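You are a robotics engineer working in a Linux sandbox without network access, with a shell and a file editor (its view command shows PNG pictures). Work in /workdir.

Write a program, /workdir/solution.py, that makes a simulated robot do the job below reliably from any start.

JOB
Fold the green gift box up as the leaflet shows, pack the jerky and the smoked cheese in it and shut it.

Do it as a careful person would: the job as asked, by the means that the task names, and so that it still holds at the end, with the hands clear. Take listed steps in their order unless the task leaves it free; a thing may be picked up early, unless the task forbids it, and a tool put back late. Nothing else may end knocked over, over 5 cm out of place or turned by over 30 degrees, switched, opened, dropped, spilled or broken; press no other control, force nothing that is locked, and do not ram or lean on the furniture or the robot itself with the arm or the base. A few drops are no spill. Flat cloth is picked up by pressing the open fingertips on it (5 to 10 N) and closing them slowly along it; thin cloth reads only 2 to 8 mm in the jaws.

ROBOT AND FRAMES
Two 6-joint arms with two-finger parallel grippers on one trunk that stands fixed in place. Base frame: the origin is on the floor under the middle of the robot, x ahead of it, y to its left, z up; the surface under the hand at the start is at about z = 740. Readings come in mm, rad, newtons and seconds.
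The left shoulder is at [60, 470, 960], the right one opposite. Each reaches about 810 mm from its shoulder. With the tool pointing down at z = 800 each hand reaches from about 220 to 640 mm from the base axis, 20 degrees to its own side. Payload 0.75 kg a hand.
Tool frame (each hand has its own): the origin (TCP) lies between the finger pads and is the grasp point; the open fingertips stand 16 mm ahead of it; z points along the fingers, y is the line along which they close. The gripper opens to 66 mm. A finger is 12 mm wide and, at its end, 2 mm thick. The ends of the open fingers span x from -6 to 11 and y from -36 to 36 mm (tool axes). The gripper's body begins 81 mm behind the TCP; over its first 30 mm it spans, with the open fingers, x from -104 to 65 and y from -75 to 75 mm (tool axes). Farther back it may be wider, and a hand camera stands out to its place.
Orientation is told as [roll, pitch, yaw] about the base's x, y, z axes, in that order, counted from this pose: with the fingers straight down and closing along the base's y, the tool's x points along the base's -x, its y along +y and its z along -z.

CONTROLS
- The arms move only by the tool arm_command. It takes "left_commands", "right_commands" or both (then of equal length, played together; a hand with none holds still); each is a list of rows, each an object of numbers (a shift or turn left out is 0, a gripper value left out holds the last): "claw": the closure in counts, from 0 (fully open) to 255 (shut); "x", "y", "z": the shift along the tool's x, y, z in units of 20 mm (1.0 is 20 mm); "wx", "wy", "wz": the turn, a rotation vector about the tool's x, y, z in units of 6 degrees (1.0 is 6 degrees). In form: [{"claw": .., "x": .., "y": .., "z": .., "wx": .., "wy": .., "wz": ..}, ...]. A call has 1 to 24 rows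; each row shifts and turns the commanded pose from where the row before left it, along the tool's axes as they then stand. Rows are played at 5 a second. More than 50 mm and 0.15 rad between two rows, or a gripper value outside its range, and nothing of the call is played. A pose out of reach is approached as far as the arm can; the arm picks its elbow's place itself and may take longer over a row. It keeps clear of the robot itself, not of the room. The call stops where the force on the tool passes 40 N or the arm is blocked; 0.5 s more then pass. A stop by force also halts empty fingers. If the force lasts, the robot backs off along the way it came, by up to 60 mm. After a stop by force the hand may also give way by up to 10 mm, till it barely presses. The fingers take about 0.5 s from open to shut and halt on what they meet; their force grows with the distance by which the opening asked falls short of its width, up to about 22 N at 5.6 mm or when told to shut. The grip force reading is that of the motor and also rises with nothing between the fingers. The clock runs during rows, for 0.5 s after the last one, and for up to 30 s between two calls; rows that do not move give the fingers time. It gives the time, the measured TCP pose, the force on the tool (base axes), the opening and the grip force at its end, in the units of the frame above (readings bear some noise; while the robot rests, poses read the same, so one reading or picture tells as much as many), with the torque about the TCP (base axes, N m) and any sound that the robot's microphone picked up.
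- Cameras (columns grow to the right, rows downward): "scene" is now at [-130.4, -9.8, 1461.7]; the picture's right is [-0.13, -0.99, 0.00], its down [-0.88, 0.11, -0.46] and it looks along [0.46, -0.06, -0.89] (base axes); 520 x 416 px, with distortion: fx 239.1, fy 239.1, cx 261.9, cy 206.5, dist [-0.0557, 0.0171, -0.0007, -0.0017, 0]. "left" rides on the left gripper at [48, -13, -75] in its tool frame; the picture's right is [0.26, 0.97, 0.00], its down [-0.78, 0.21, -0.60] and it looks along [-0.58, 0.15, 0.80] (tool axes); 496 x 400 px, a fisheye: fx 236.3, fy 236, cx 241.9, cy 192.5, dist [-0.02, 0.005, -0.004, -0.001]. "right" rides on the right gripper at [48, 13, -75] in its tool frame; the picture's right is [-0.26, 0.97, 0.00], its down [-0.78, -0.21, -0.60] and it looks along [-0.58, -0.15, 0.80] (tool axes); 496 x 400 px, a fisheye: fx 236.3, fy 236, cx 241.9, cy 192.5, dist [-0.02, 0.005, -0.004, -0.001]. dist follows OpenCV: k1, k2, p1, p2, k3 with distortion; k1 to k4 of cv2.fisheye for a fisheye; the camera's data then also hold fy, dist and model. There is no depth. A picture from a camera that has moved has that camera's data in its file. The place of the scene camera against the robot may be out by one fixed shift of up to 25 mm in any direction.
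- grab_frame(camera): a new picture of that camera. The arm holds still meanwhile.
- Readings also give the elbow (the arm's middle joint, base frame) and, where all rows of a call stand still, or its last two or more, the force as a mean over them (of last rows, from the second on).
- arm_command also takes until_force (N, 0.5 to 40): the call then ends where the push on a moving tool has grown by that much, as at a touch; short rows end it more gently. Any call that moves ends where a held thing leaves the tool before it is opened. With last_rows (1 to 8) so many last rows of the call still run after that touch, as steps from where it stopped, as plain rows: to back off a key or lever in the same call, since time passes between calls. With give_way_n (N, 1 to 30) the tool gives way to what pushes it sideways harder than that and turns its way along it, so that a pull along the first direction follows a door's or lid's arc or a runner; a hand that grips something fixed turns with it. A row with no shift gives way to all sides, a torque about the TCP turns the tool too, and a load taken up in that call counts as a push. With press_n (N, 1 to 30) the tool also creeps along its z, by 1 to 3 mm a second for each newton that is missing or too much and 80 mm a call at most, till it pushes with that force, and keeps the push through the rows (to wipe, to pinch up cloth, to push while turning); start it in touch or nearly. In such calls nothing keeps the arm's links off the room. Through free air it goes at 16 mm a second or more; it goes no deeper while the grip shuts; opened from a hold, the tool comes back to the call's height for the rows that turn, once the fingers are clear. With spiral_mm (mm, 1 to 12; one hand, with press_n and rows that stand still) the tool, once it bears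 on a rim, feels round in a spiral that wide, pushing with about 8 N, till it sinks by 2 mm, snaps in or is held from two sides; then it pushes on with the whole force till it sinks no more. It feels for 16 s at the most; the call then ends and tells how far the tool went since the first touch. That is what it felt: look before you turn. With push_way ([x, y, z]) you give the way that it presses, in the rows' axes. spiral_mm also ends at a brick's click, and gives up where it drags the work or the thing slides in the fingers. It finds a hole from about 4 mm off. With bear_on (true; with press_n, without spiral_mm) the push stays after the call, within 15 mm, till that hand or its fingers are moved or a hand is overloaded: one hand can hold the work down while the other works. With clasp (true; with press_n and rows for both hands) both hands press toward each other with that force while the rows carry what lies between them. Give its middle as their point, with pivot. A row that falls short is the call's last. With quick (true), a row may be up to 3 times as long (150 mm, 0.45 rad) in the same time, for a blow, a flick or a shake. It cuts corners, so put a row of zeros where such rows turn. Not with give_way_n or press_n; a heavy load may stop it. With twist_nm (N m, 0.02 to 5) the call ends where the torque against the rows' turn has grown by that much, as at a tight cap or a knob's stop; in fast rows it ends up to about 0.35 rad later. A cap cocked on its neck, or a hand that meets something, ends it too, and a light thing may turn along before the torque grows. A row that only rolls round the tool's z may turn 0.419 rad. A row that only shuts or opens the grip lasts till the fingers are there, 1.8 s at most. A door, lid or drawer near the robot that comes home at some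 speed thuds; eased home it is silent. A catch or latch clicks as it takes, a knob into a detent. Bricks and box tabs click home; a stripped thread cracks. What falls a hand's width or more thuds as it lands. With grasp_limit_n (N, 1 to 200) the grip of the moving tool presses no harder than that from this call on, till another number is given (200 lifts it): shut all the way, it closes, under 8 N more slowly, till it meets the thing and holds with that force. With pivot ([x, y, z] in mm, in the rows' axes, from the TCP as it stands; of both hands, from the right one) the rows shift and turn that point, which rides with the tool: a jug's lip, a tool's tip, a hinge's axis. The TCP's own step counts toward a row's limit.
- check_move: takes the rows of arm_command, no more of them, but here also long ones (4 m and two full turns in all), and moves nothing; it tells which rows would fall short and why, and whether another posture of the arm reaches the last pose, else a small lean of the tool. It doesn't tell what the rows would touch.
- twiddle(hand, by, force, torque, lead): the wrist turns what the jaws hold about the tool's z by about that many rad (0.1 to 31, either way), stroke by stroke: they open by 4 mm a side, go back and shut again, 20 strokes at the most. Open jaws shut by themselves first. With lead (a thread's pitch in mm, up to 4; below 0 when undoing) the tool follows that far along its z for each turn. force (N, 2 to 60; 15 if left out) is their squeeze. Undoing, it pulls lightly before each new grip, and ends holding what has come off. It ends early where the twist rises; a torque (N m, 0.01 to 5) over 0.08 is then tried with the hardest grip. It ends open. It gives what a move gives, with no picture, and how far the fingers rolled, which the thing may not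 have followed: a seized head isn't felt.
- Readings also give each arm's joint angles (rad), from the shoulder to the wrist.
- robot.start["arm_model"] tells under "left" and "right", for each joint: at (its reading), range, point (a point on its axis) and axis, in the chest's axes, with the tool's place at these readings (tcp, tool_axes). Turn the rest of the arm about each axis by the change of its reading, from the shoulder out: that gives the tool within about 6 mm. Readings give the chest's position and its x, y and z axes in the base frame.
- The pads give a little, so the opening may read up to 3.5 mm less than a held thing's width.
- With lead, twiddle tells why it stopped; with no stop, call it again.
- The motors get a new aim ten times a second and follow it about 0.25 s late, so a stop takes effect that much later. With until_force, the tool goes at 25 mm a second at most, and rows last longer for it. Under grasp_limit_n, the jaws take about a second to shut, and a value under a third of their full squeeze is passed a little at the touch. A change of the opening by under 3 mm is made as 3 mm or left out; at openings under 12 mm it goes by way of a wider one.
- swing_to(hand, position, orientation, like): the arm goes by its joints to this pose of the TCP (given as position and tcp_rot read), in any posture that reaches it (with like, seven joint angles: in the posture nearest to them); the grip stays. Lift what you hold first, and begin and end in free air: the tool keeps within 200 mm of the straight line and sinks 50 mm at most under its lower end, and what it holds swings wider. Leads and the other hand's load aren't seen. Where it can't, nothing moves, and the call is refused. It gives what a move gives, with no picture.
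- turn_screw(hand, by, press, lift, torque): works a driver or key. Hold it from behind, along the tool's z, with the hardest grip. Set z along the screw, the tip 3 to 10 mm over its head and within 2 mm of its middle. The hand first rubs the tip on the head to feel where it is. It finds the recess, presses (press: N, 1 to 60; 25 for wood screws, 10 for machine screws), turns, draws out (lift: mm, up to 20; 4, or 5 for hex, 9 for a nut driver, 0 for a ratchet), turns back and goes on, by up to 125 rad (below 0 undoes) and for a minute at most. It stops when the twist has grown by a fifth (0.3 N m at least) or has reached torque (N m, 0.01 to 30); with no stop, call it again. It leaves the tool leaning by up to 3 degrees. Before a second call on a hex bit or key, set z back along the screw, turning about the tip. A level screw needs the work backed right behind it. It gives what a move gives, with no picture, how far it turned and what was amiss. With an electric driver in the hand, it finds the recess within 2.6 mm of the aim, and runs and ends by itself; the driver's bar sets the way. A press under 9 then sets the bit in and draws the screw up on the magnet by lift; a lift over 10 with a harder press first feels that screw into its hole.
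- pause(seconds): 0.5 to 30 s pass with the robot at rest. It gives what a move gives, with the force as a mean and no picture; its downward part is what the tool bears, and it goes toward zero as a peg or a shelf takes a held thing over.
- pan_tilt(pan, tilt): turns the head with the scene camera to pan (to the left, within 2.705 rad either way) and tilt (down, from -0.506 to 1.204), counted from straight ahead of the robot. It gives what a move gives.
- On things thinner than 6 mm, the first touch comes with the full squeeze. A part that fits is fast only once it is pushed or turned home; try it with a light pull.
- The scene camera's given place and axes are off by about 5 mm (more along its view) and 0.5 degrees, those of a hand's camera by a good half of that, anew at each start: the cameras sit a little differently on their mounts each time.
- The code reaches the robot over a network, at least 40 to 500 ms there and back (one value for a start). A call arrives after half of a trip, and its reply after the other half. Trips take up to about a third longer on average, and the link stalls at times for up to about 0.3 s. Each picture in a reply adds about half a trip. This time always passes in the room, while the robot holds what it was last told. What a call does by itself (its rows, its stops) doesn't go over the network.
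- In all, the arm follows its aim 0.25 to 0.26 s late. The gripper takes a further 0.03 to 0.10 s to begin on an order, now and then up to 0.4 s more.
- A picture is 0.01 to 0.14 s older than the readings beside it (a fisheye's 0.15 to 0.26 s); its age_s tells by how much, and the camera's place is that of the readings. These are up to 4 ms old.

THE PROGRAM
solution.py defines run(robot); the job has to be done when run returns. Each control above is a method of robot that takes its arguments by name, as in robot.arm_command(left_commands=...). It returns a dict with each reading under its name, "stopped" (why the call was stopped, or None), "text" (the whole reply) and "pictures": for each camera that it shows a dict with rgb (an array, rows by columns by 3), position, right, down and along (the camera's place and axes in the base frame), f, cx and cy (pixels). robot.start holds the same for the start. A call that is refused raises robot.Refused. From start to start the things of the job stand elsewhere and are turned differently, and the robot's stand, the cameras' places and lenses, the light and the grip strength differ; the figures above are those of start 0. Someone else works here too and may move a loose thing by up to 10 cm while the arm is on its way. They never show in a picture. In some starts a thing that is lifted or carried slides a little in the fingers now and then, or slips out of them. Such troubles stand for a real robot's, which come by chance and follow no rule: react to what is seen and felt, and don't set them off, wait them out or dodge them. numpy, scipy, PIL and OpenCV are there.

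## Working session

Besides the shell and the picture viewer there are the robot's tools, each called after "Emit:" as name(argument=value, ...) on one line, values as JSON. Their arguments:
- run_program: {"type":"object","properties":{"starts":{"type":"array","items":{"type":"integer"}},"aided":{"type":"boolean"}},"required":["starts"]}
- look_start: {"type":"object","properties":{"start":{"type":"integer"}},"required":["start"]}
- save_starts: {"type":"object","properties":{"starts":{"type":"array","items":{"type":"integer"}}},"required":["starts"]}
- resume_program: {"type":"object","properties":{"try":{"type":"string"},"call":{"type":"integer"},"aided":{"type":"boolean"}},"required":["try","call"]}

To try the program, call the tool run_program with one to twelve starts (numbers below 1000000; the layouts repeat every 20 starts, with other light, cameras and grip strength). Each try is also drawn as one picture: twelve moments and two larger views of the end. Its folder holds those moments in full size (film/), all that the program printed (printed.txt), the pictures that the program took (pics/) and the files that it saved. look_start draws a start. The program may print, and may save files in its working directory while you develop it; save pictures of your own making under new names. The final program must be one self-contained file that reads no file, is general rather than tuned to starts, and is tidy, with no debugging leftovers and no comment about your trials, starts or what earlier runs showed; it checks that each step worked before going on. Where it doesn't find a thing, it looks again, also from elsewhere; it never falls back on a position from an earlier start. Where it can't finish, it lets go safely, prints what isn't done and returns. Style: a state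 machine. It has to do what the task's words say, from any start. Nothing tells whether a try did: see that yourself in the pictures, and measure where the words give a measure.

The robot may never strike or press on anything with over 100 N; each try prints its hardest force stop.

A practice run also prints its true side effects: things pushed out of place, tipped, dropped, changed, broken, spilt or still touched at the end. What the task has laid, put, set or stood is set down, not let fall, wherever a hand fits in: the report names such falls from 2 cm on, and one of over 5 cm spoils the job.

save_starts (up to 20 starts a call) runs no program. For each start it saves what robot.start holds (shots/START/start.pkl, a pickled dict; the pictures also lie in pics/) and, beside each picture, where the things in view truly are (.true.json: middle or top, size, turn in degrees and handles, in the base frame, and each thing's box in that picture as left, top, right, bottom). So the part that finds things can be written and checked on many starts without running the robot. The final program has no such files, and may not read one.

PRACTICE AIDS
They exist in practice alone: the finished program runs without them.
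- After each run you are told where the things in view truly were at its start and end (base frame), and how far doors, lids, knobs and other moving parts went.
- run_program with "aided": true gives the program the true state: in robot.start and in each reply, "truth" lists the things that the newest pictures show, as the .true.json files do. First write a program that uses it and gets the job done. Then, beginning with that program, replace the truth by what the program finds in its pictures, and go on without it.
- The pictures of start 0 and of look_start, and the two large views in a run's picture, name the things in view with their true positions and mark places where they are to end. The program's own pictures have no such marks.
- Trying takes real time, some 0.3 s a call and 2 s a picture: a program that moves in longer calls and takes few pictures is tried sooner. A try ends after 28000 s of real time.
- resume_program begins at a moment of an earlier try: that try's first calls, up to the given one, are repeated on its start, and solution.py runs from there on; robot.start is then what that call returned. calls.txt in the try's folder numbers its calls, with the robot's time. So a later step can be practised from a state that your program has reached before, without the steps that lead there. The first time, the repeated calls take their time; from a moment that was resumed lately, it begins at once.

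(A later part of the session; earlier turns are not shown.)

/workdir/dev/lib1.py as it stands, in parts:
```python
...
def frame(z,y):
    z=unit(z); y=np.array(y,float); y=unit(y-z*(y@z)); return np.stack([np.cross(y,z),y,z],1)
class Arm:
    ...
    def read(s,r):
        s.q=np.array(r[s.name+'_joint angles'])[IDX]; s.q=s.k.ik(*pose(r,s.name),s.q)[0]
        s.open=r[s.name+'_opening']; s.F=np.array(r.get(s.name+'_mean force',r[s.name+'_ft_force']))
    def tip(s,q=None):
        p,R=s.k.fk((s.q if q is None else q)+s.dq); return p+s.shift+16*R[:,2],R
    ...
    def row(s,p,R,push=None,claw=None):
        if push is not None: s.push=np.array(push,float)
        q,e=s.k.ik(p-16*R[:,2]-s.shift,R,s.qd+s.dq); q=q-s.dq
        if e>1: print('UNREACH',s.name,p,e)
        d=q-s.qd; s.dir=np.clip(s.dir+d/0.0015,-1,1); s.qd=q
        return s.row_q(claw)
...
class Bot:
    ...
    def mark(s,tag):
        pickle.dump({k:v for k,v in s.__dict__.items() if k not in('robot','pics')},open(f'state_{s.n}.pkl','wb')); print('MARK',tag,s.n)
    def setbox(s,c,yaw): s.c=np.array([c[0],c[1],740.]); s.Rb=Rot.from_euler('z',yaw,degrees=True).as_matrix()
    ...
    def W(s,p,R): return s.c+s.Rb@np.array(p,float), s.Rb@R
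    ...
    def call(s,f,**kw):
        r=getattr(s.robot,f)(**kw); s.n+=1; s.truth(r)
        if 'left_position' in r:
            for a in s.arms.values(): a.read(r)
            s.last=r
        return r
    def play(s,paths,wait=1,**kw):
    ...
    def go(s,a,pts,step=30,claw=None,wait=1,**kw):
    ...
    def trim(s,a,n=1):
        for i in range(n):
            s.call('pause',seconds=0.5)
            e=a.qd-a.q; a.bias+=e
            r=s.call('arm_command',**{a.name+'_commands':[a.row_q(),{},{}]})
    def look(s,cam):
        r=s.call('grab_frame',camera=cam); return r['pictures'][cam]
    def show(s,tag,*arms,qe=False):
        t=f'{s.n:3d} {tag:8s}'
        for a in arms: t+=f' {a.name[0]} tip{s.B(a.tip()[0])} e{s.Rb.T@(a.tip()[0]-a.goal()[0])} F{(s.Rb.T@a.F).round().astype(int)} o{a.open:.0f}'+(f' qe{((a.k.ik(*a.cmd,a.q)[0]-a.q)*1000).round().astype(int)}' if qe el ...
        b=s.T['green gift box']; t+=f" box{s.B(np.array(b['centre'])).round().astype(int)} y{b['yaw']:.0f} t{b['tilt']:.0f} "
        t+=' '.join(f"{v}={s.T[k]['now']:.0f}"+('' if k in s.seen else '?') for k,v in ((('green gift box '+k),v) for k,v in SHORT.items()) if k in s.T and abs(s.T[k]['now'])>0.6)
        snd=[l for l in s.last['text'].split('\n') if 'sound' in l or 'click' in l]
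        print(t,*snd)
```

Emit:
run_program(starts=[0], aided=true)

```text
start 0: the program ran to its end; ended at 54 s after 32 calls; force stops 0; side effects: jerky box is still touched; picture: runs/008_start0/film.png
truly, at the start (base frame, mm): green gift box middle [338.0, 16.0, 741.0], turned 1.0 degrees; jerky middle [381.0, -315.0, 750.0], turned 174.0 degrees; green gift box inside top [338.0, 17.0, 743.0], turned 1.0 degrees; smoked cheese middle [466.0, -228.0, 751.0], turned 161.0 degrees; green gift box left side middle [224.0, 14.0, 741.0], turned to -0.0 degrees (shut 90.0, open 0.0); green gift box back wall middle [336.0, 124.0, 741.0], turned to -0.0 degrees (shut 90.0, open 0.0); green gift box left back ear middle [223.0, 122.0, 741.0], turned to 0.0 degrees (shut 90.0, open 0.0); green gift box front wall middle [339.0, -93.0, 741.0], turned to -0.0 degrees (shut 90.0, open 0.0); green gift box left front ear middle [226.0, -93.0, 741.0], turned to -0.0 degrees (shut 90.0, open 0.0); condenser middle [408.0, -513.0, 748.0], turned -90.0 degrees; green gift box wall top middle [340.0, -122.0, 741.0], turned to -0.0 degrees (shut 90.0, open 0.0); breaker points middle [333.0, -513.0, 748.0], turned -90.0 degrees; green gift box right side middle [451.0, 17.0, 741.0], turned to -0.0 degrees (shut 90.0, open 0.0); green gift box inner wall middle [340.0, -152.0, 741.0], turned to -0.0 degrees (shut 90.0, open 0.0); green gift box right back ear middle [449.0, 125.0, 741.0], turned to 0.0 degrees (shut 90.0, open 0.0); green gift box right front ear middle [452.0, -90.0, 741.0], turned to -0.0 degrees (shut 90.0, open 0.0)
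truly, at the end (base frame, mm): green gift box middle [331.0, 12.0, 741.0], turned 0.0 degrees; jerky middle [381.0, -315.0, 750.0], turned 174.0 degrees; green gift box inside top [331.0, 14.0, 743.0], turned 0.0 degrees; smoked cheese middle [466.0, -228.0, 751.0], turned 161.0 degrees; green gift box inner wall middle [330.0, -155.0, 742.0], turned to 0.4 degrees (shut 90.0, open 0.0); green gift box wall top middle [330.0, -126.0, 742.0], turned to 0.5 degrees (shut 90.0, open 0.0); green gift box back wall middle [331.0, 121.0, 741.0], turned to 0.0 degrees (shut 90.0, open 0.0); green gift box front wall middle [330.0, -96.0, 742.0], turned to 0.0 degrees (shut 90.0, open 0.0); green gift box left side middle [217.0, 13.0, 742.0], turned to 0.0 degrees (shut 90.0, open 0.0); green gift box right side middle [444.0, 12.0, 742.0], turned to 0.0 degrees (shut 90.0, open 0.0); green gift box left front ear middle [217.0, -95.0, 742.0], turned to 0.0 degrees (shut 90.0, open 0.0); green gift box left back ear middle [218.0, 120.0, 742.0], turned to 0.0 degrees (shut 90.0, open 0.0); green gift box right back ear middle [444.0, 119.0, 742.0], turned to 0.0 degrees (shut 90.0, open 0.0); green gift box right front ear middle [443.0, -96.0, 742.0], turned to 0.0 degrees (shut 90.0, open 0.0); green gift box lid middle [332.0, 224.0, 742.0], turned to -0.0 degrees (shut 90.0, open 0.0); green gift box left lid wing middle [229.0, 228.0, 742.0], turned to 0.0 degrees (shut 90.0, open 0.0)
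truly, parts that move: green gift box left side turns from 90 (shut) to 0 (open) degrees: -0 at the start, -0 to -0 on the way, 0 at the end; green gift box back wall turns from 90 (shut) to 0 (open) degrees: -0 at the start, -0 to -0 on the way, 0 at the end; green gift box left back ear turns from 90 (shut) to 0 (open) degrees: 0 at the start, 0 to 0 on the way, 0 at the end; green gift box front wall turns from 90 (shut) to 0 (open) degrees: -0 at the start, -0 to 0.5 on the way, 0 at the end; green gift box left front ear turns from 90 (shut) to 0 (open) degrees: -0 at the start, -0 to -0 on the way, 0 at the end; green gift box wall top turns from 90 (shut) to 0 (open) degrees: -0 at the start, -0 to 0.5 on the way, 0.5 at the end; green gift box right side turns from 90 (shut) to 0 (open) degrees: -0 at the start, -0 to 9.4 on the way, 0 at the end; green gift box inner wall turns from 90 (shut) to 0 (open) degrees: -0 at the start, -0 to 0.4 on the way, 0.4 at the end
  3 hover    l tip[107.1  62.6   9.3] e[-2.9  2.6 -4.6] F[-8  7  3] o66 box[0 0 1] y1 t0 
  4 press    l tip[107.7  62.6   2.6] e[-2.2  2.6 -0.3] F[-8  9 17] o65 box[0 0 1] y1 t0 
  6 close    l tip[108.4  62.8   2.5] e[-0.1  2.8 -0.4] F[ 8 -6  6] o63 box[1 0 1] y1 t0 
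  8 roll2    l tip[108.5  62.6   4.8] e[ 0.2  2.6 -0.3] F[ 8 -5  7] o63 box[1 0 1] y1 t0 Rs=5
  9 roll6    l tip[108.   62.6   7. ] e[-0.1  2.6 -0.3] F[ 8 -5  7] o62 box[1 0 1] y1 t0 Rs=9
 10 roll12   l tip[100.8  61.1   8.7] e[-6.7  1.1 -1.8] F[ 3 -3  7] o44 box[ 2 -1  1] y1 t0 
 11 roll20   l tip[95.5 63.6  6.3] e[-10.6   3.6  -8.3] F[ 2 -3  2] o0 box[ 9 -2  1] y1 t0 
 12 roll30   l tip[97.2 66.9  4.5] e[ -6.2   6.9 -14.7] F[ 7 -8 -5] o0 box[ 8 -2  2] y1 t0 
 14 open     l tip[109.   59.6  23.7] e[ 3.4 -0.4  3.2] F[-1  2 -2] o66 box[-9 -2  2] y0 t0 
 15 up       l tip[108.9  57.7 103.4] e[-0.6 -2.3 -2.3] F[-7  7 -1] o66 box[-9 -2  2] y0 t0 
 17 press    l tip[-3.8 17.8  5.5] e[-3.8 -2.2  1.5] F[ 0  0 17] o2 box[ 2 -1  1] y0 t0 
 20 hover    r tip[   4.3 -177.3   41.2] e[4.3 1.5 0.9] F[4 1 0] o66 box[ 2 -1  1] y0 t0 
 21 down     r tip[   2.3 -178.2   27.5] e[2.3 0.6 0.8] F[-2 -1  5] o66 box[ 2 -1  1] y0 t0 
MARK ready 22
 23 in       r tip[   3.1 -178.1   26.9] e[ 3.1 -8.4  0.1] F[ -5 -15  17] o65 box[ 2 -1  1] y0 t0 
 24 in       r tip[   3.3 -177.7   27. ] e[ 3.3 -7.9  0.3] F[ -3 -17  15] o65 box[ 2 -1  1] y0 t0 
 25 in       r tip[   2.2 -172.7   27.6] e[ 2.2 -3.   0.8] F[ -3 -14  11] o66 box[ 2 -1  1] y0 t0 
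 26 in       r tip[  -1.8 -168.1   27.7] e[-1.8  1.7  0.9] F[ -3 -11   8] o66 box[ 2 -1  1] y0 t0 
 28 lift     r tip[  -2.8 -168.1   28.9] e[-2.8  1.7  0.7] F[ 2 -7 -7] o66 box[ 2 -1  1] y0 t0 
 29 lift     r tip[ -13.6 -158.5   36.4] e[-13.6  11.3   5.1] F[ 4  2 -7] o66 box[ 2 -1  1] y0 t0 
 30 lift     r tip[ -13.3 -157.8   41.2] e[-13.3  12.    5.9] F[ 4  2 -7] o66 box[ 2 -1  1] y0 t0 
 31 lift     r tip[ -13.5 -157.9   51.2] e[-13.5  11.9   6. ] F[ 5  3 -8] o66 box[ 2 -1  1] y0 t0 
MARK end 32
```

```bash
cd /workdir; python3 dev/mont.py - 0:6
```

```text
(no output)
```

View /workdir/v.png

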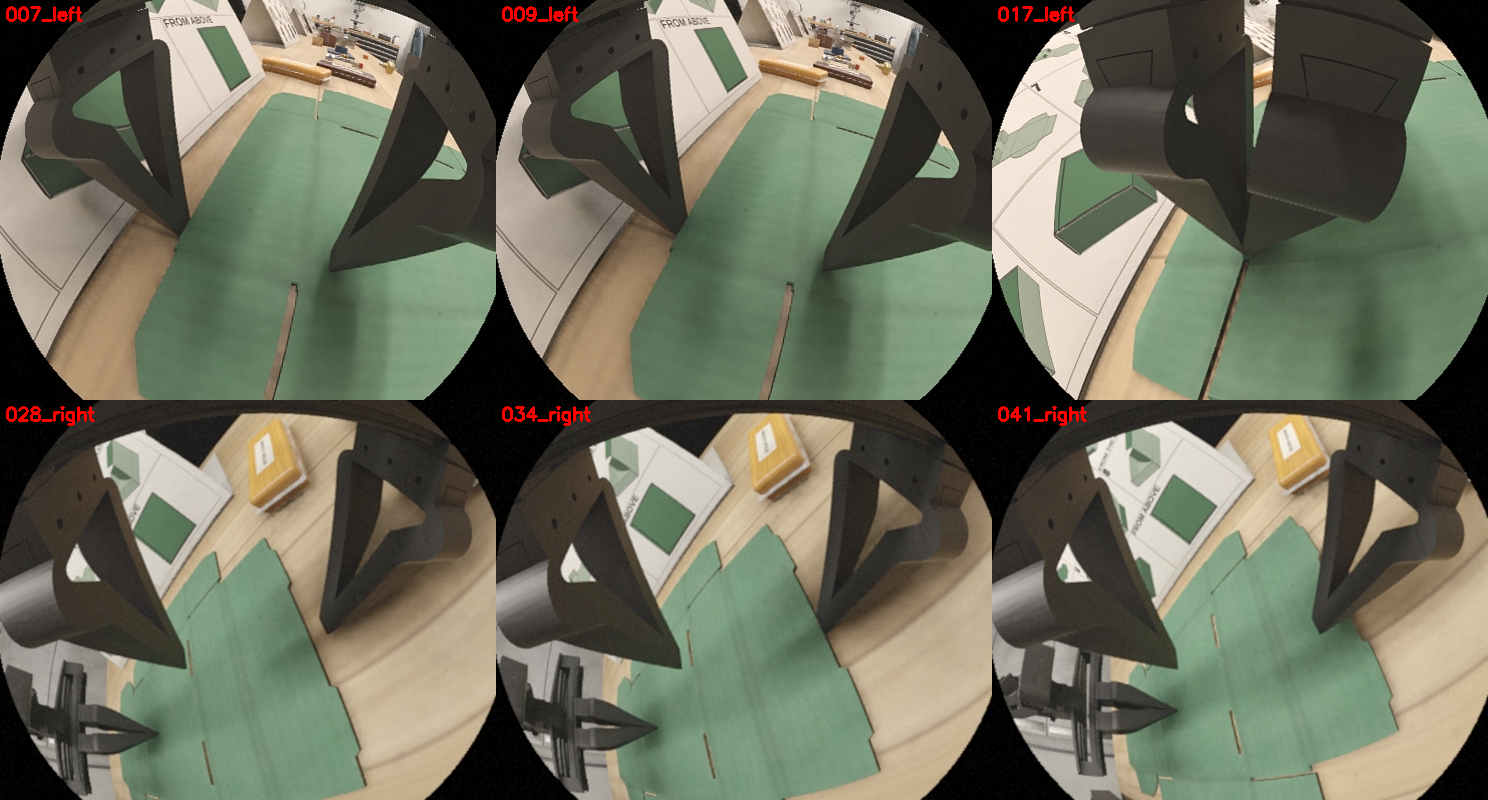

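```bash
cd /workdir; cat > solution.py <<'E'
import sys; sys.path.insert(0,'/workdir/dev')
from lib1 import *
def run(robot):
    b=Bot(robot,pickle.load(open('/workdir/dev/cal0.pkl','rb'))); L,R=b.L,b.R
    b.setbox([337.8,15.6],1.15)
    def S(phi,o,f,z=3,ui=77):
        t=np.radians(phi); O=frame([np.sin(t),-.05,-np.cos(t)],[np.cos(t),0,np.sin(t)])
        return (np.array([ui,60,z])+o/2*O[:,1],O,[0,0,-f])
    def gap(phi):
        t=np.radians(phi+2.6); d=9.5; return d*np.cos(t)+np.sqrt(53.2**2-(d*np.sin(t))**2)
    b.go(L,[S(-3,66,0,150),S(-3,66,0,15,79)]); b.trim(L); b.show('hover',L)
    b.go(L,[S(-3,66,0,3,79),S(-3,66,20,3,79)],step=3,wait=3); b.show('press',L); b.mark('pressed')
    L.claw=255; b.play({L:[(*b.W(*S(-3,63,20,3)[:2]),L.push)]*3},wait=3,grasp_limit_n=12); b.show('close',L)
    def roll(phis): b.play({L:[(*b.W(*S(p,gap(p),20)[:2]),L.push) for p in phis]},wait=0)
    roll([0,4,8,13,18]); b.show('roll',L)
    roll([24,30,36]); b.show('roll',L)
    b.look('left')
    b.go(L,[S(36,66,10,3)],claw=0,wait=4); b.show('open',L); b.look('left')
    b.go(L,[S(20,66,0,10,86),S(10,66,0,100,86)]); b.show('up',L); b.call('pause',seconds=5); b.show('up',L); b.look('left'); b.mark('end')
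E
```

```text
(no output)
```

Emit:
run_program(starts=[0], aided=true)

```text
start 0: the program ran to its end; ended at 28 s after 13 calls; force stops 0; side effects: none; picture: runs/009_start0/film.png
truly, at the start (base frame, mm): green gift box middle [338.0, 16.0, 741.0], turned 1.0 degrees; jerky middle [381.0, -315.0, 750.0], turned 174.0 degrees; green gift box inside top [338.0, 17.0, 743.0], turned 1.0 degrees; smoked cheese middle [466.0, -228.0, 751.0], turned 161.0 degrees; green gift box left side middle [224.0, 14.0, 741.0], turned to -0.0 degrees (shut 90.0, open 0.0); green gift box back wall middle [336.0, 124.0, 741.0], turned to -0.0 degrees (shut 90.0, open 0.0); green gift box left back ear middle [223.0, 122.0, 741.0], turned to 0.0 degrees (shut 90.0, open 0.0); green gift box front wall middle [339.0, -93.0, 741.0], turned to -0.0 degrees (shut 90.0, open 0.0); green gift box left front ear middle [226.0, -93.0, 741.0], turned to -0.0 degrees (shut 90.0, open 0.0); condenser middle [408.0, -513.0, 748.0], turned -90.0 degrees; green gift box wall top middle [340.0, -122.0, 741.0], turned to -0.0 degrees (shut 90.0, open 0.0); breaker points middle [333.0, -513.0, 748.0], turned -90.0 degrees; green gift box right side middle [451.0, 17.0, 741.0], turned to -0.0 degrees (shut 90.0, open 0.0); green gift box inner wall middle [340.0, -152.0, 741.0], turned to -0.0 degrees (shut 90.0, open 0.0); green gift box right back ear middle [449.0, 125.0, 741.0], turned to 0.0 degrees (shut 90.0, open 0.0); green gift box right front ear middle [452.0, -90.0, 741.0], turned to -0.0 degrees (shut 90.0, open 0.0)
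truly, at the end (base frame, mm): green gift box middle [335.0, 14.0, 742.0], turned 1.0 degrees; jerky middle [381.0, -315.0, 750.0], turned 174.0 degrees; green gift box inside top [335.0, 16.0, 743.0], turned 1.0 degrees; smoked cheese middle [466.0, -228.0, 751.0], turned 161.0 degrees; green gift box right back ear middle [445.0, 124.0, 742.0], turned to 0.1 degrees (shut 90.0, open 0.0); green gift box right side middle [448.0, 17.0, 742.0], turned to 0.1 degrees (shut 90.0, open 0.0); gift box leaflet middle [598.0, 36.0, 873.0], turned -91.0 degrees; green gift box back wall middle [332.0, 122.0, 742.0], turned to -0.0 degrees (shut 90.0, open 0.0); green gift box right lid wing middle [431.0, 231.0, 742.0], turned to 0.0 degrees (shut 90.0, open 0.0); green gift box right front ear middle [450.0, -91.0, 742.0], turned to 0.0 degrees (shut 90.0, open 0.0); green gift box lid middle [329.0, 225.0, 741.0], turned to -0.0 degrees (shut 90.0, open 0.0); green gift box front wall middle [338.0, -94.0, 742.0], turned to 0.0 degrees (shut 90.0, open 0.0); green gift box wall top middle [338.0, -124.0, 742.0], turned to 0.0 degrees (shut 90.0, open 0.0); green gift box left back ear middle [219.0, 118.0, 742.0], turned to 0.0 degrees (shut 90.0, open 0.0); green gift box left side middle [222.0, 11.0, 742.0], turned to 0.0 degrees (shut 90.0, open 0.0); green gift box inner wall middle [339.0, -154.0, 742.0], turned to -0.0 degrees (shut 90.0, open 0.0)
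truly, parts that move: green gift box left side turns from 90 (shut) to 0 (open) degrees: -0 at the start, -0 to -0 on the way, 0 at the end; green gift box back wall turns from 90 (shut) to 0 (open) degrees: -0 at the start, -0 to -0 on the way, -0 at the end; green gift box left back ear turns from 90 (shut) to 0 (open) degrees: 0 at the start, 0 to 0 on the way, 0 at the end; green gift box front wall turns from 90 (shut) to 0 (open) degrees: -0 at the start, -0 to -0 on the way, 0 at the end; green gift box left front ear turns from 90 (shut) to 0 (open) degrees: -0 at the start, -0 to -0 on the way, -0 at the end; green gift box wall top turns from 90 (shut) to 0 (open) degrees: -0 at the start, -0 to -0 on the way, 0 at the end; green gift box right side turns from 90 (shut) to 0 (open) degrees: -0 at the start, -0 to 0.1 on the way, 0.1 at the end; green gift box inner wall turns from 90 (shut) to 0 (open) degrees: -0 at the start, -0 to -0 on the way, -0 at the end
  3 hover    l tip[111.1  61.8  10.9] e[-0.8  1.8 -2.3] F[-7  7  2] o66 box[0 0 1] y1 t0 
  4 press    l tip[111.5  61.7   1.8] e[-0.4  1.7  0.6] F[-5  5 24] o65 box[0 0 1] y1 t0 
MARK pressed 4
  5 close    l tip[111.8  61.9   1.9] e[3.4 1.9 0.5] F[ 6 -3 12] o56 box[1 0 1] y1 t0 
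  6 roll     l tip[95.  63.1  5.8] e[-11.5   3.1  -6.8] F[-1 -1 13] o16 box[2 0 1] y2 t0 
  7 roll     l tip[92.9 63.4  3.6] e[ -8.5   3.4 -17.1] F[ 5 -6  2] o0 box[7 0 1] y1 t0 
  9 open     l tip[110.2  63.7  23.7] e[6.5 3.7 1.3] F[-1  5  3] o65 box[-1 -1  2] y2 t0 
 11 up       l tip[118.6  57.1 105.8] e[ 0.1 -2.9  0.1] F[ 0  0 -5] o66 box[-3 -2  2] y1 t0 
 12 up       l tip[119.5  57.  108. ] e[ 1.  -3.   2.3] F[ 0 -1 -4] o66 box[-3 -2  2] y1 t0 
MARK end 13
```

```bash
cd /workdir; python3 - <<'E'
s=open('dev/lib1.py').read()
s=s.replace("d=q-s.qd; s.dir=np.clip(s.dir+d/0.0015,-1,1); s.qd=q","d=q-s.qd; s.qd=q\n        if not getattr(s,'frozen',False): s.dir=np.clip(s.dir+d/0.0015,-1,1)")
open('dev/lib1.py','w').write(s)
E
cat > solution.py <<'E'
import sys; sys.path.insert(0,'/workdir/dev')
from lib1 import *
def run(robot):
    b=Bot(robot,pickle.load(open('/workdir/dev/cal0.pkl','rb'))); L,R=b.L,b.R
    b.setbox([337.8,15.6],1.15)
    def S(phi,o,f,z=3,ui=77):
        t=np.radians(phi); O=frame([np.sin(t),-.05,-np.cos(t)],[np.cos(t),0,np.sin(t)])
        return (np.array([ui,60,z])+o/2*O[:,1],O,[0,0,-f])
    def gap(phi):
        t=np.radians(phi+2.6); d=9.5; return d*np.cos(t)+np.sqrt(53.2**2-(d*np.sin(t))**2)
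    b.go(L,[S(-2,66,0,150),S(-2,66,0,15,78)]); b.trim(L); b.show('hover',L)
    b.go(L,[S(-2,66,0,3,78)],step=3,wait=0); L.frozen=True
    b.go(L,[S(-2,66,20,3,78)],step=3,wait=3); b.show('press',L); b.mark('pressed')
    L.claw=255*(1-59.5/66); b.play({L:[(*b.W(*S(-2,63,20,3)[:2]),L.push)]*3},wait=3); b.show('close',L); print(b.last['left_grip_force'])
    def roll(phis): b.play({L:[(*b.W(*S(p,gap(p),20)[:2]),L.push) for p in phis]},wait=0); b.show('roll',L); print(b.last['left_grip_force'],np.degrees(np.arcsin(L.tip()[1][2,1])))
    roll([0,4,8]); roll([13,18]); roll([24,30]); roll([36,42])
    b.look('left')
    b.go(L,[S(42,66,10,3)],claw=0,wait=4); b.show('open',L); b.look('left'); L.frozen=False
    b.go(L,[S(30,66,0,10,95),S(10,66,0,100,95)]); b.show('up',L); b.call('pause',seconds=5); b.show('up',L); b.look('left'); b.mark('end')
E
```

```text
(no output)
```

Emit:
run_program(starts=[0], aided=true)

```text
start 0: the program ran to its end; ended at 29 s after 16 calls; force stops 0; side effects: none; picture: runs/010_start0/film.png
truly, at the start (base frame, mm): green gift box middle [338.0, 16.0, 741.0], turned 1.0 degrees; jerky middle [381.0, -315.0, 750.0], turned 174.0 degrees; green gift box inside top [338.0, 17.0, 743.0], turned 1.0 degrees; smoked cheese middle [466.0, -228.0, 751.0], turned 161.0 degrees; green gift box left side middle [224.0, 14.0, 741.0], turned to -0.0 degrees (shut 90.0, open 0.0); green gift box back wall middle [336.0, 124.0, 741.0], turned to -0.0 degrees (shut 90.0, open 0.0); green gift box left back ear middle [223.0, 122.0, 741.0], turned to 0.0 degrees (shut 90.0, open 0.0); green gift box front wall middle [339.0, -93.0, 741.0], turned to -0.0 degrees (shut 90.0, open 0.0); green gift box left front ear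 middle [226.0, -93.0, 741.0], turned to -0.0 degrees (shut 90.0, open 0.0); condenser middle [408.0, -513.0, 748.0], turned -90.0 degrees; green gift box wall top middle [340.0, -122.0, 741.0], turned to -0.0 degrees (shut 90.0, open 0.0); breaker points middle [333.0, -513.0, 748.0], turned -90.0 degrees; green gift box right side middle [451.0, 17.0, 741.0], turned to -0.0 degrees (shut 90.0, open 0.0); green gift box inner wall middle [340.0, -152.0, 741.0], turned to -0.0 degrees (shut 90.0, open 0.0); green gift box right back ear middle [449.0, 125.0, 741.0], turned to 0.0 degrees (shut 90.0, open 0.0); green gift box right front ear middle [452.0, -90.0, 741.0], turned to -0.0 degrees (shut 90.0, open 0.0)
truly, at the end (base frame, mm): green gift box middle [342.0, 13.0, 742.0], turned 0.0 degrees; jerky middle [381.0, -315.0, 750.0], turned 174.0 degrees; green gift box inside top [342.0, 15.0, 743.0], turned 0.0 degrees; smoked cheese middle [466.0, -228.0, 751.0], turned 161.0 degrees; green gift box right back ear middle [454.0, 122.0, 742.0], turned to 0.0 degrees (shut 90.0, open 0.0); green gift box right side middle [455.0, 14.0, 742.0], turned to 0.6 degrees (shut 90.0, open 0.0); gift box leaflet middle [598.0, 36.0, 873.0], turned -91.0 degrees; green gift box back wall middle [341.0, 122.0, 742.0], turned to 0.0 degrees (shut 90.0, open 0.0); green gift box right lid wing middle [443.0, 229.0, 742.0], turned to 0.0 degrees (shut 90.0, open 0.0); green gift box right front ear middle [456.0, -93.0, 742.0], turned to -0.0 degrees (shut 90.0, open 0.0); green gift box lid middle [341.0, 225.0, 742.0], turned to -0.0 degrees (shut 90.0, open 0.0); green gift box front wall middle [343.0, -95.0, 742.0], turned to 0.0 degrees (shut 90.0, open 0.0); green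 gift box wall top middle [343.0, -125.0, 742.0], turned to -0.0 degrees (shut 90.0, open 0.0); green gift box left back ear middle [228.0, 120.0, 742.0], turned to 0.0 degrees (shut 90.0, open 0.0); green gift box left side middle [229.0, 13.0, 742.0], turned to 0.0 degrees (shut 90.0, open 0.0); green gift box inner wall middle [344.0, -154.0, 742.0], turned to -0.0 degrees (shut 90.0, open 0.0)
truly, parts that move: green gift box left side turns from 90 (shut) to 0 (open) degrees: -0 at the start, -0 to -0 on the way, 0 at the end; green gift box back wall turns from 90 (shut) to 0 (open) degrees: -0 at the start, -0 to -0 on the way, 0 at the end; green gift box left back ear turns from 90 (shut) to 0 (open) degrees: 0 at the start, 0 to 0 on the way, 0 at the end; green gift box front wall turns from 90 (shut) to 0 (open) degrees: -0 at the start, -0 to -0 on the way, 0 at the end; green gift box left front ear turns from 90 (shut) to 0 (open) degrees: -0 at the start, -0 to -0 on the way, -0 at the end; green gift box wall top turns from 90 (shut) to 0 (open) degrees: -0 at the start, -0 to -0 on the way, -0 at the end; green gift box right side turns from 90 (shut) to 0 (open) degrees: -0 at the start, -0 to 0.6 on the way, 0.6 at the end; green gift box inner wall turns from 90 (shut) to 0 (open) degrees: -0 at the start, -0 to -0 on the way, -0 at the end
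  3 hover    l tip[111.1  60.2  12.3] e[ 0.1  0.2 -1.6] F[-2  3  3] o66 box[0 0 1] y1 t0 
  5 press    l tip[111.4  59.9   2. ] e[ 0.4 -0.1  0.2] F[-1  2 23] o66 box[0 0 1] y1 t0 
MARK pressed 5
  6 close    l tip[108.7  59.7   1.8] e[ 0.2 -0.3 -0.1] F[ 8 -7 25] o61 box[0 0 1] y1 t0 
1.8
  7 roll     l tip[107.8  60.    7.1] e[-0.1  0.  -0.2] F[ 7 -7 24] o59 box[0 0 1] y1 t0 
0.1 7.186379211874249
  8 roll     l tip[106.2  59.7  12.5] e[-0.3 -0.3 -0.1] F[ 5 -7 23] o58 box[0 0 1] y1 t0 
0.1 17.410518682609734
  9 roll     l tip[103.   59.1  18.2] e[-0.4 -0.9 -0. ] F[ 2 -5 25] o57 box[0 0 1] y1 t0 
0.1 29.49544765341357
 10 roll     l tip[99.4 58.7 22.8] e[ 0.2 -1.3 -0.1] F[-3  3 26] o57 box[0 0 1] y1 t0 
0.2 40.90235077571666
 12 open     l tip[101.5  58.2  25.6] e[-0.  -1.8  0.5] F[-2  3 15] o64 box[ 0 -1  1] y1 t0 
 14 up       l tip[128.1  57.9 105.6] e[ 0.6 -2.1 -0.1] F[-10  10   1] o66 box[ 4 -3  2] y0 t0 
 15 up       l tip[128.6  57.5 105.8] e[ 1.1 -2.5  0.1] F[-9  9  0] o66 box[ 4 -3  2] y0 t0 
MARK end 16
```

```bash
cd /workdir; echo "010_start0 5" > dev/resume.txt; cat > solution.py <<'E'
import sys; sys.path.insert(0,'/workdir/dev')
from lib1 import *
def run(robot):
    b=Bot(robot,pickle.load(open('/workdir/dev/cal0.pkl','rb'))); L,R=b.L,b.R
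    def S(phi,o,f,z=3,ui=77):
        t=np.radians(phi); O=frame([np.sin(t),-.05,-np.cos(t)],[np.cos(t),0,np.sin(t)])
        return (np.array([ui,60,z])+o/2*O[:,1],O,[0,0,-f])
    def gap(phi):
        t=np.radians(phi+2.6); d=9.5; return d*np.cos(t)+np.sqrt(53.2**2-(d*np.sin(t))**2)
    L.claw=255; b.play({L:[(*b.W(*S(-2,63,20,3)[:2]),L.push)]*3},wait=3,grasp_limit_n=12); b.show('close',L); print(b.last['left_grip_force'])
    def roll(phis): b.play({L:[(*b.W(*S(p,gap(p),20)[:2]),L.push) for p in phis]},wait=0); b.show('roll',L); print(b.last['left_grip_force'],np.degrees(np.arcsin(L.tip()[1][2,1])))
    roll([0,4,8]); roll([13,18]); roll([24,30]); roll([36,42])
    b.look('left')
    b.go(L,[S(42,66,10,3)],claw=0,wait=4); b.show('open',L); b.look('left'); L.frozen=False
    b.go(L,[S(30,66,0,10,95),S(10,66,0,100,95)]); b.show('up',L); b.call('pause',seconds=5); b.show('up',L); b.look('left'); b.mark('end')
E
```

```text
(no output)
```

Emit:
resume_program(try="010_start0", call=5, aided=true)

```text
start 0: the program ran to its end; ended at 32 s after 11 calls; force stops 0; side effects: none; picture: runs/011_start0/film.png
truly, at the start (base frame, mm): green gift box middle [338.0, 16.0, 741.0], turned 1.0 degrees; jerky middle [381.0, -315.0, 750.0], turned 174.0 degrees; green gift box inside top [338.0, 17.0, 743.0], turned 1.0 degrees; smoked cheese middle [466.0, -228.0, 751.0], turned 161.0 degrees; green gift box left side middle [224.0, 14.0, 741.0], turned to -0.0 degrees (shut 90.0, open 0.0); green gift box back wall middle [336.0, 124.0, 741.0], turned to -0.0 degrees (shut 90.0, open 0.0); green gift box left back ear middle [223.0, 122.0, 741.0], turned to 0.0 degrees (shut 90.0, open 0.0); green gift box front wall middle [339.0,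 -93.0, 741.0], turned to -0.0 degrees (shut 90.0, open 0.0); green gift box left front ear middle [226.0, -93.0, 741.0], turned to -0.0 degrees (shut 90.0, open 0.0); condenser middle [408.0, -513.0, 748.0], turned -90.0 degrees; green gift box wall top middle [340.0, -122.0, 741.0], turned to -0.0 degrees (shut 90.0, open 0.0); breaker points middle [333.0, -513.0, 748.0], turned -90.0 degrees; green gift box right side middle [451.0, 17.0, 741.0], turned to -0.0 degrees (shut 90.0, open 0.0); green gift box inner wall middle [340.0, -152.0, 741.0], turned to -0.0 degrees (shut 90.0, open 0.0); green gift box right back ear middle [449.0, 125.0, 741.0], turned to 0.0 degrees (shut 90.0, open 0.0); green gift box right front ear middle [452.0, -90.0, 741.0], turned to -0.0 degrees (shut 90.0, open 0.0)
truly, at the end (base frame, mm): green gift box middle [337.0, 17.0, 742.0], turned 0.0 degrees; jerky middle [381.0, -315.0, 750.0], turned 174.0 degrees; green gift box inside top [337.0, 18.0, 743.0], turned 0.0 degrees; smoked cheese middle [466.0, -228.0, 751.0], turned 161.0 degrees; green gift box right back ear middle [448.0, 125.0, 748.0], turned to 0.0 degrees (shut 90.0, open 0.0); green gift box right side middle [449.0, 17.0, 748.0], turned to 13.4 degrees (shut 90.0, open 0.0); gift box leaflet middle [598.0, 36.0, 873.0], turned -91.0 degrees; green gift box back wall middle [336.0, 125.0, 741.0], turned to -0.0 degrees (shut 90.0, open 0.0); green gift box right lid wing middle [438.0, 232.0, 742.0], turned to 0.0 degrees (shut 90.0, open 0.0); green gift box right front ear middle [450.0, -90.0, 748.0], turned to -0.0 degrees (shut 90.0, open 0.0); green gift box lid middle [335.0, 228.0, 741.0], turned to 0.0 degrees (shut 90.0, open 0.0); green gift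 box front wall middle [337.0, -91.0, 742.0], turned to 0.0 degrees (shut 90.0, open 0.0); green gift box wall top middle [337.0, -121.0, 742.0], turned to -0.0 degrees (shut 90.0, open 0.0); green gift box left back ear middle [223.0, 124.0, 742.0], turned to 0.0 degrees (shut 90.0, open 0.0); green gift box left side middle [223.0, 16.0, 742.0], turned to 0.0 degrees (shut 90.0, open 0.0); green gift box inner wall middle [338.0, -151.0, 742.0], turned to -0.0 degrees (shut 90.0, open 0.0)
truly, parts that move: green gift box left side turns from 90 (shut) to 0 (open) degrees: -0 at the start, -0 to -0 on the way, 0 at the end; green gift box back wall turns from 90 (shut) to 0 (open) degrees: -0 at the start, -0 to 0.1 on the way, -0 at the end; green gift box left back ear turns from 90 (shut) to 0 (open) degrees: 0 at the start, 0 to 0 on the way, 0 at the end; green gift box front wall turns from 90 (shut) to 0 (open) degrees: -0 at the start, -0 to 0.1 on the way, 0 at the end; green gift box left front ear turns from 90 (shut) to 0 (open) degrees: -0 at the start, -0 to -0 on the way, -0 at the end; green gift box wall top turns from 90 (shut) to 0 (open) degrees: -0 at the start, -0 to -0 on the way, -0 at the end; green gift box right side turns from 90 (shut) to 0 (open) degrees: -0 at the start, -0 to 32.7 on the way, 13.4 at the end; green gift box inner wall turns from 90 (shut) to 0 (open) degrees: -0 at the start, -0 to -0 on the way, -0 at the end
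  6 close    l tip[108.8  59.8   2.2] e[ 0.3 -0.2  0.3] F[ 7 -6 25] o60 box[0 0 1] y1 t0 
10.5
  7 roll     l tip[108.   59.5   7.3] e[ 0.  -0.5 -0. ] F[ 7 -8 26] o60 box[0 0 1] y1 t0 Rs=12
10.6 7.704055860576964
  8 roll     l tip[106.4  59.7  12.7] e[-0.  -0.3  0.1] F[ 7 -8 23] o59 box[0 0 1] y1 t0 Rs=24
9.9 17.8133902854325
  9 roll     l tip[107.2  61.5  16.9] e[ 3.8  1.5 -1.4] F[ 4 -2 18] o51 box[-1  0  1] y1 t0 Rs=33
7.6 30.138576140861424
 10 roll     l tip[92.8 61.2  8.6] e[ -6.3   1.2 -14.4] F[-1  1 14] o14 box[1 0 1] y2 t0 Rs=14
0.0 40.18910289952357
 12 open     l tip[110.4  63.4  25.3] e[8.9 3.4 0.2] F[ 4  0 12] o63 box[-1  2  1] y1 t0 Rs=13
 14 up       l tip[127.8  58.3 105.6] e[ 0.3 -1.7 -0.1] F[-10  11   0] o66 box[-1  1  2] y0 t0 Rs=13
 15 up       l tip[128.4  57.9 105.6] e[ 0.9 -2.1 -0.1] F[-9  9  0] o66 box[-1  1  2] y0 t0 Rs=13
MARK end 16
```

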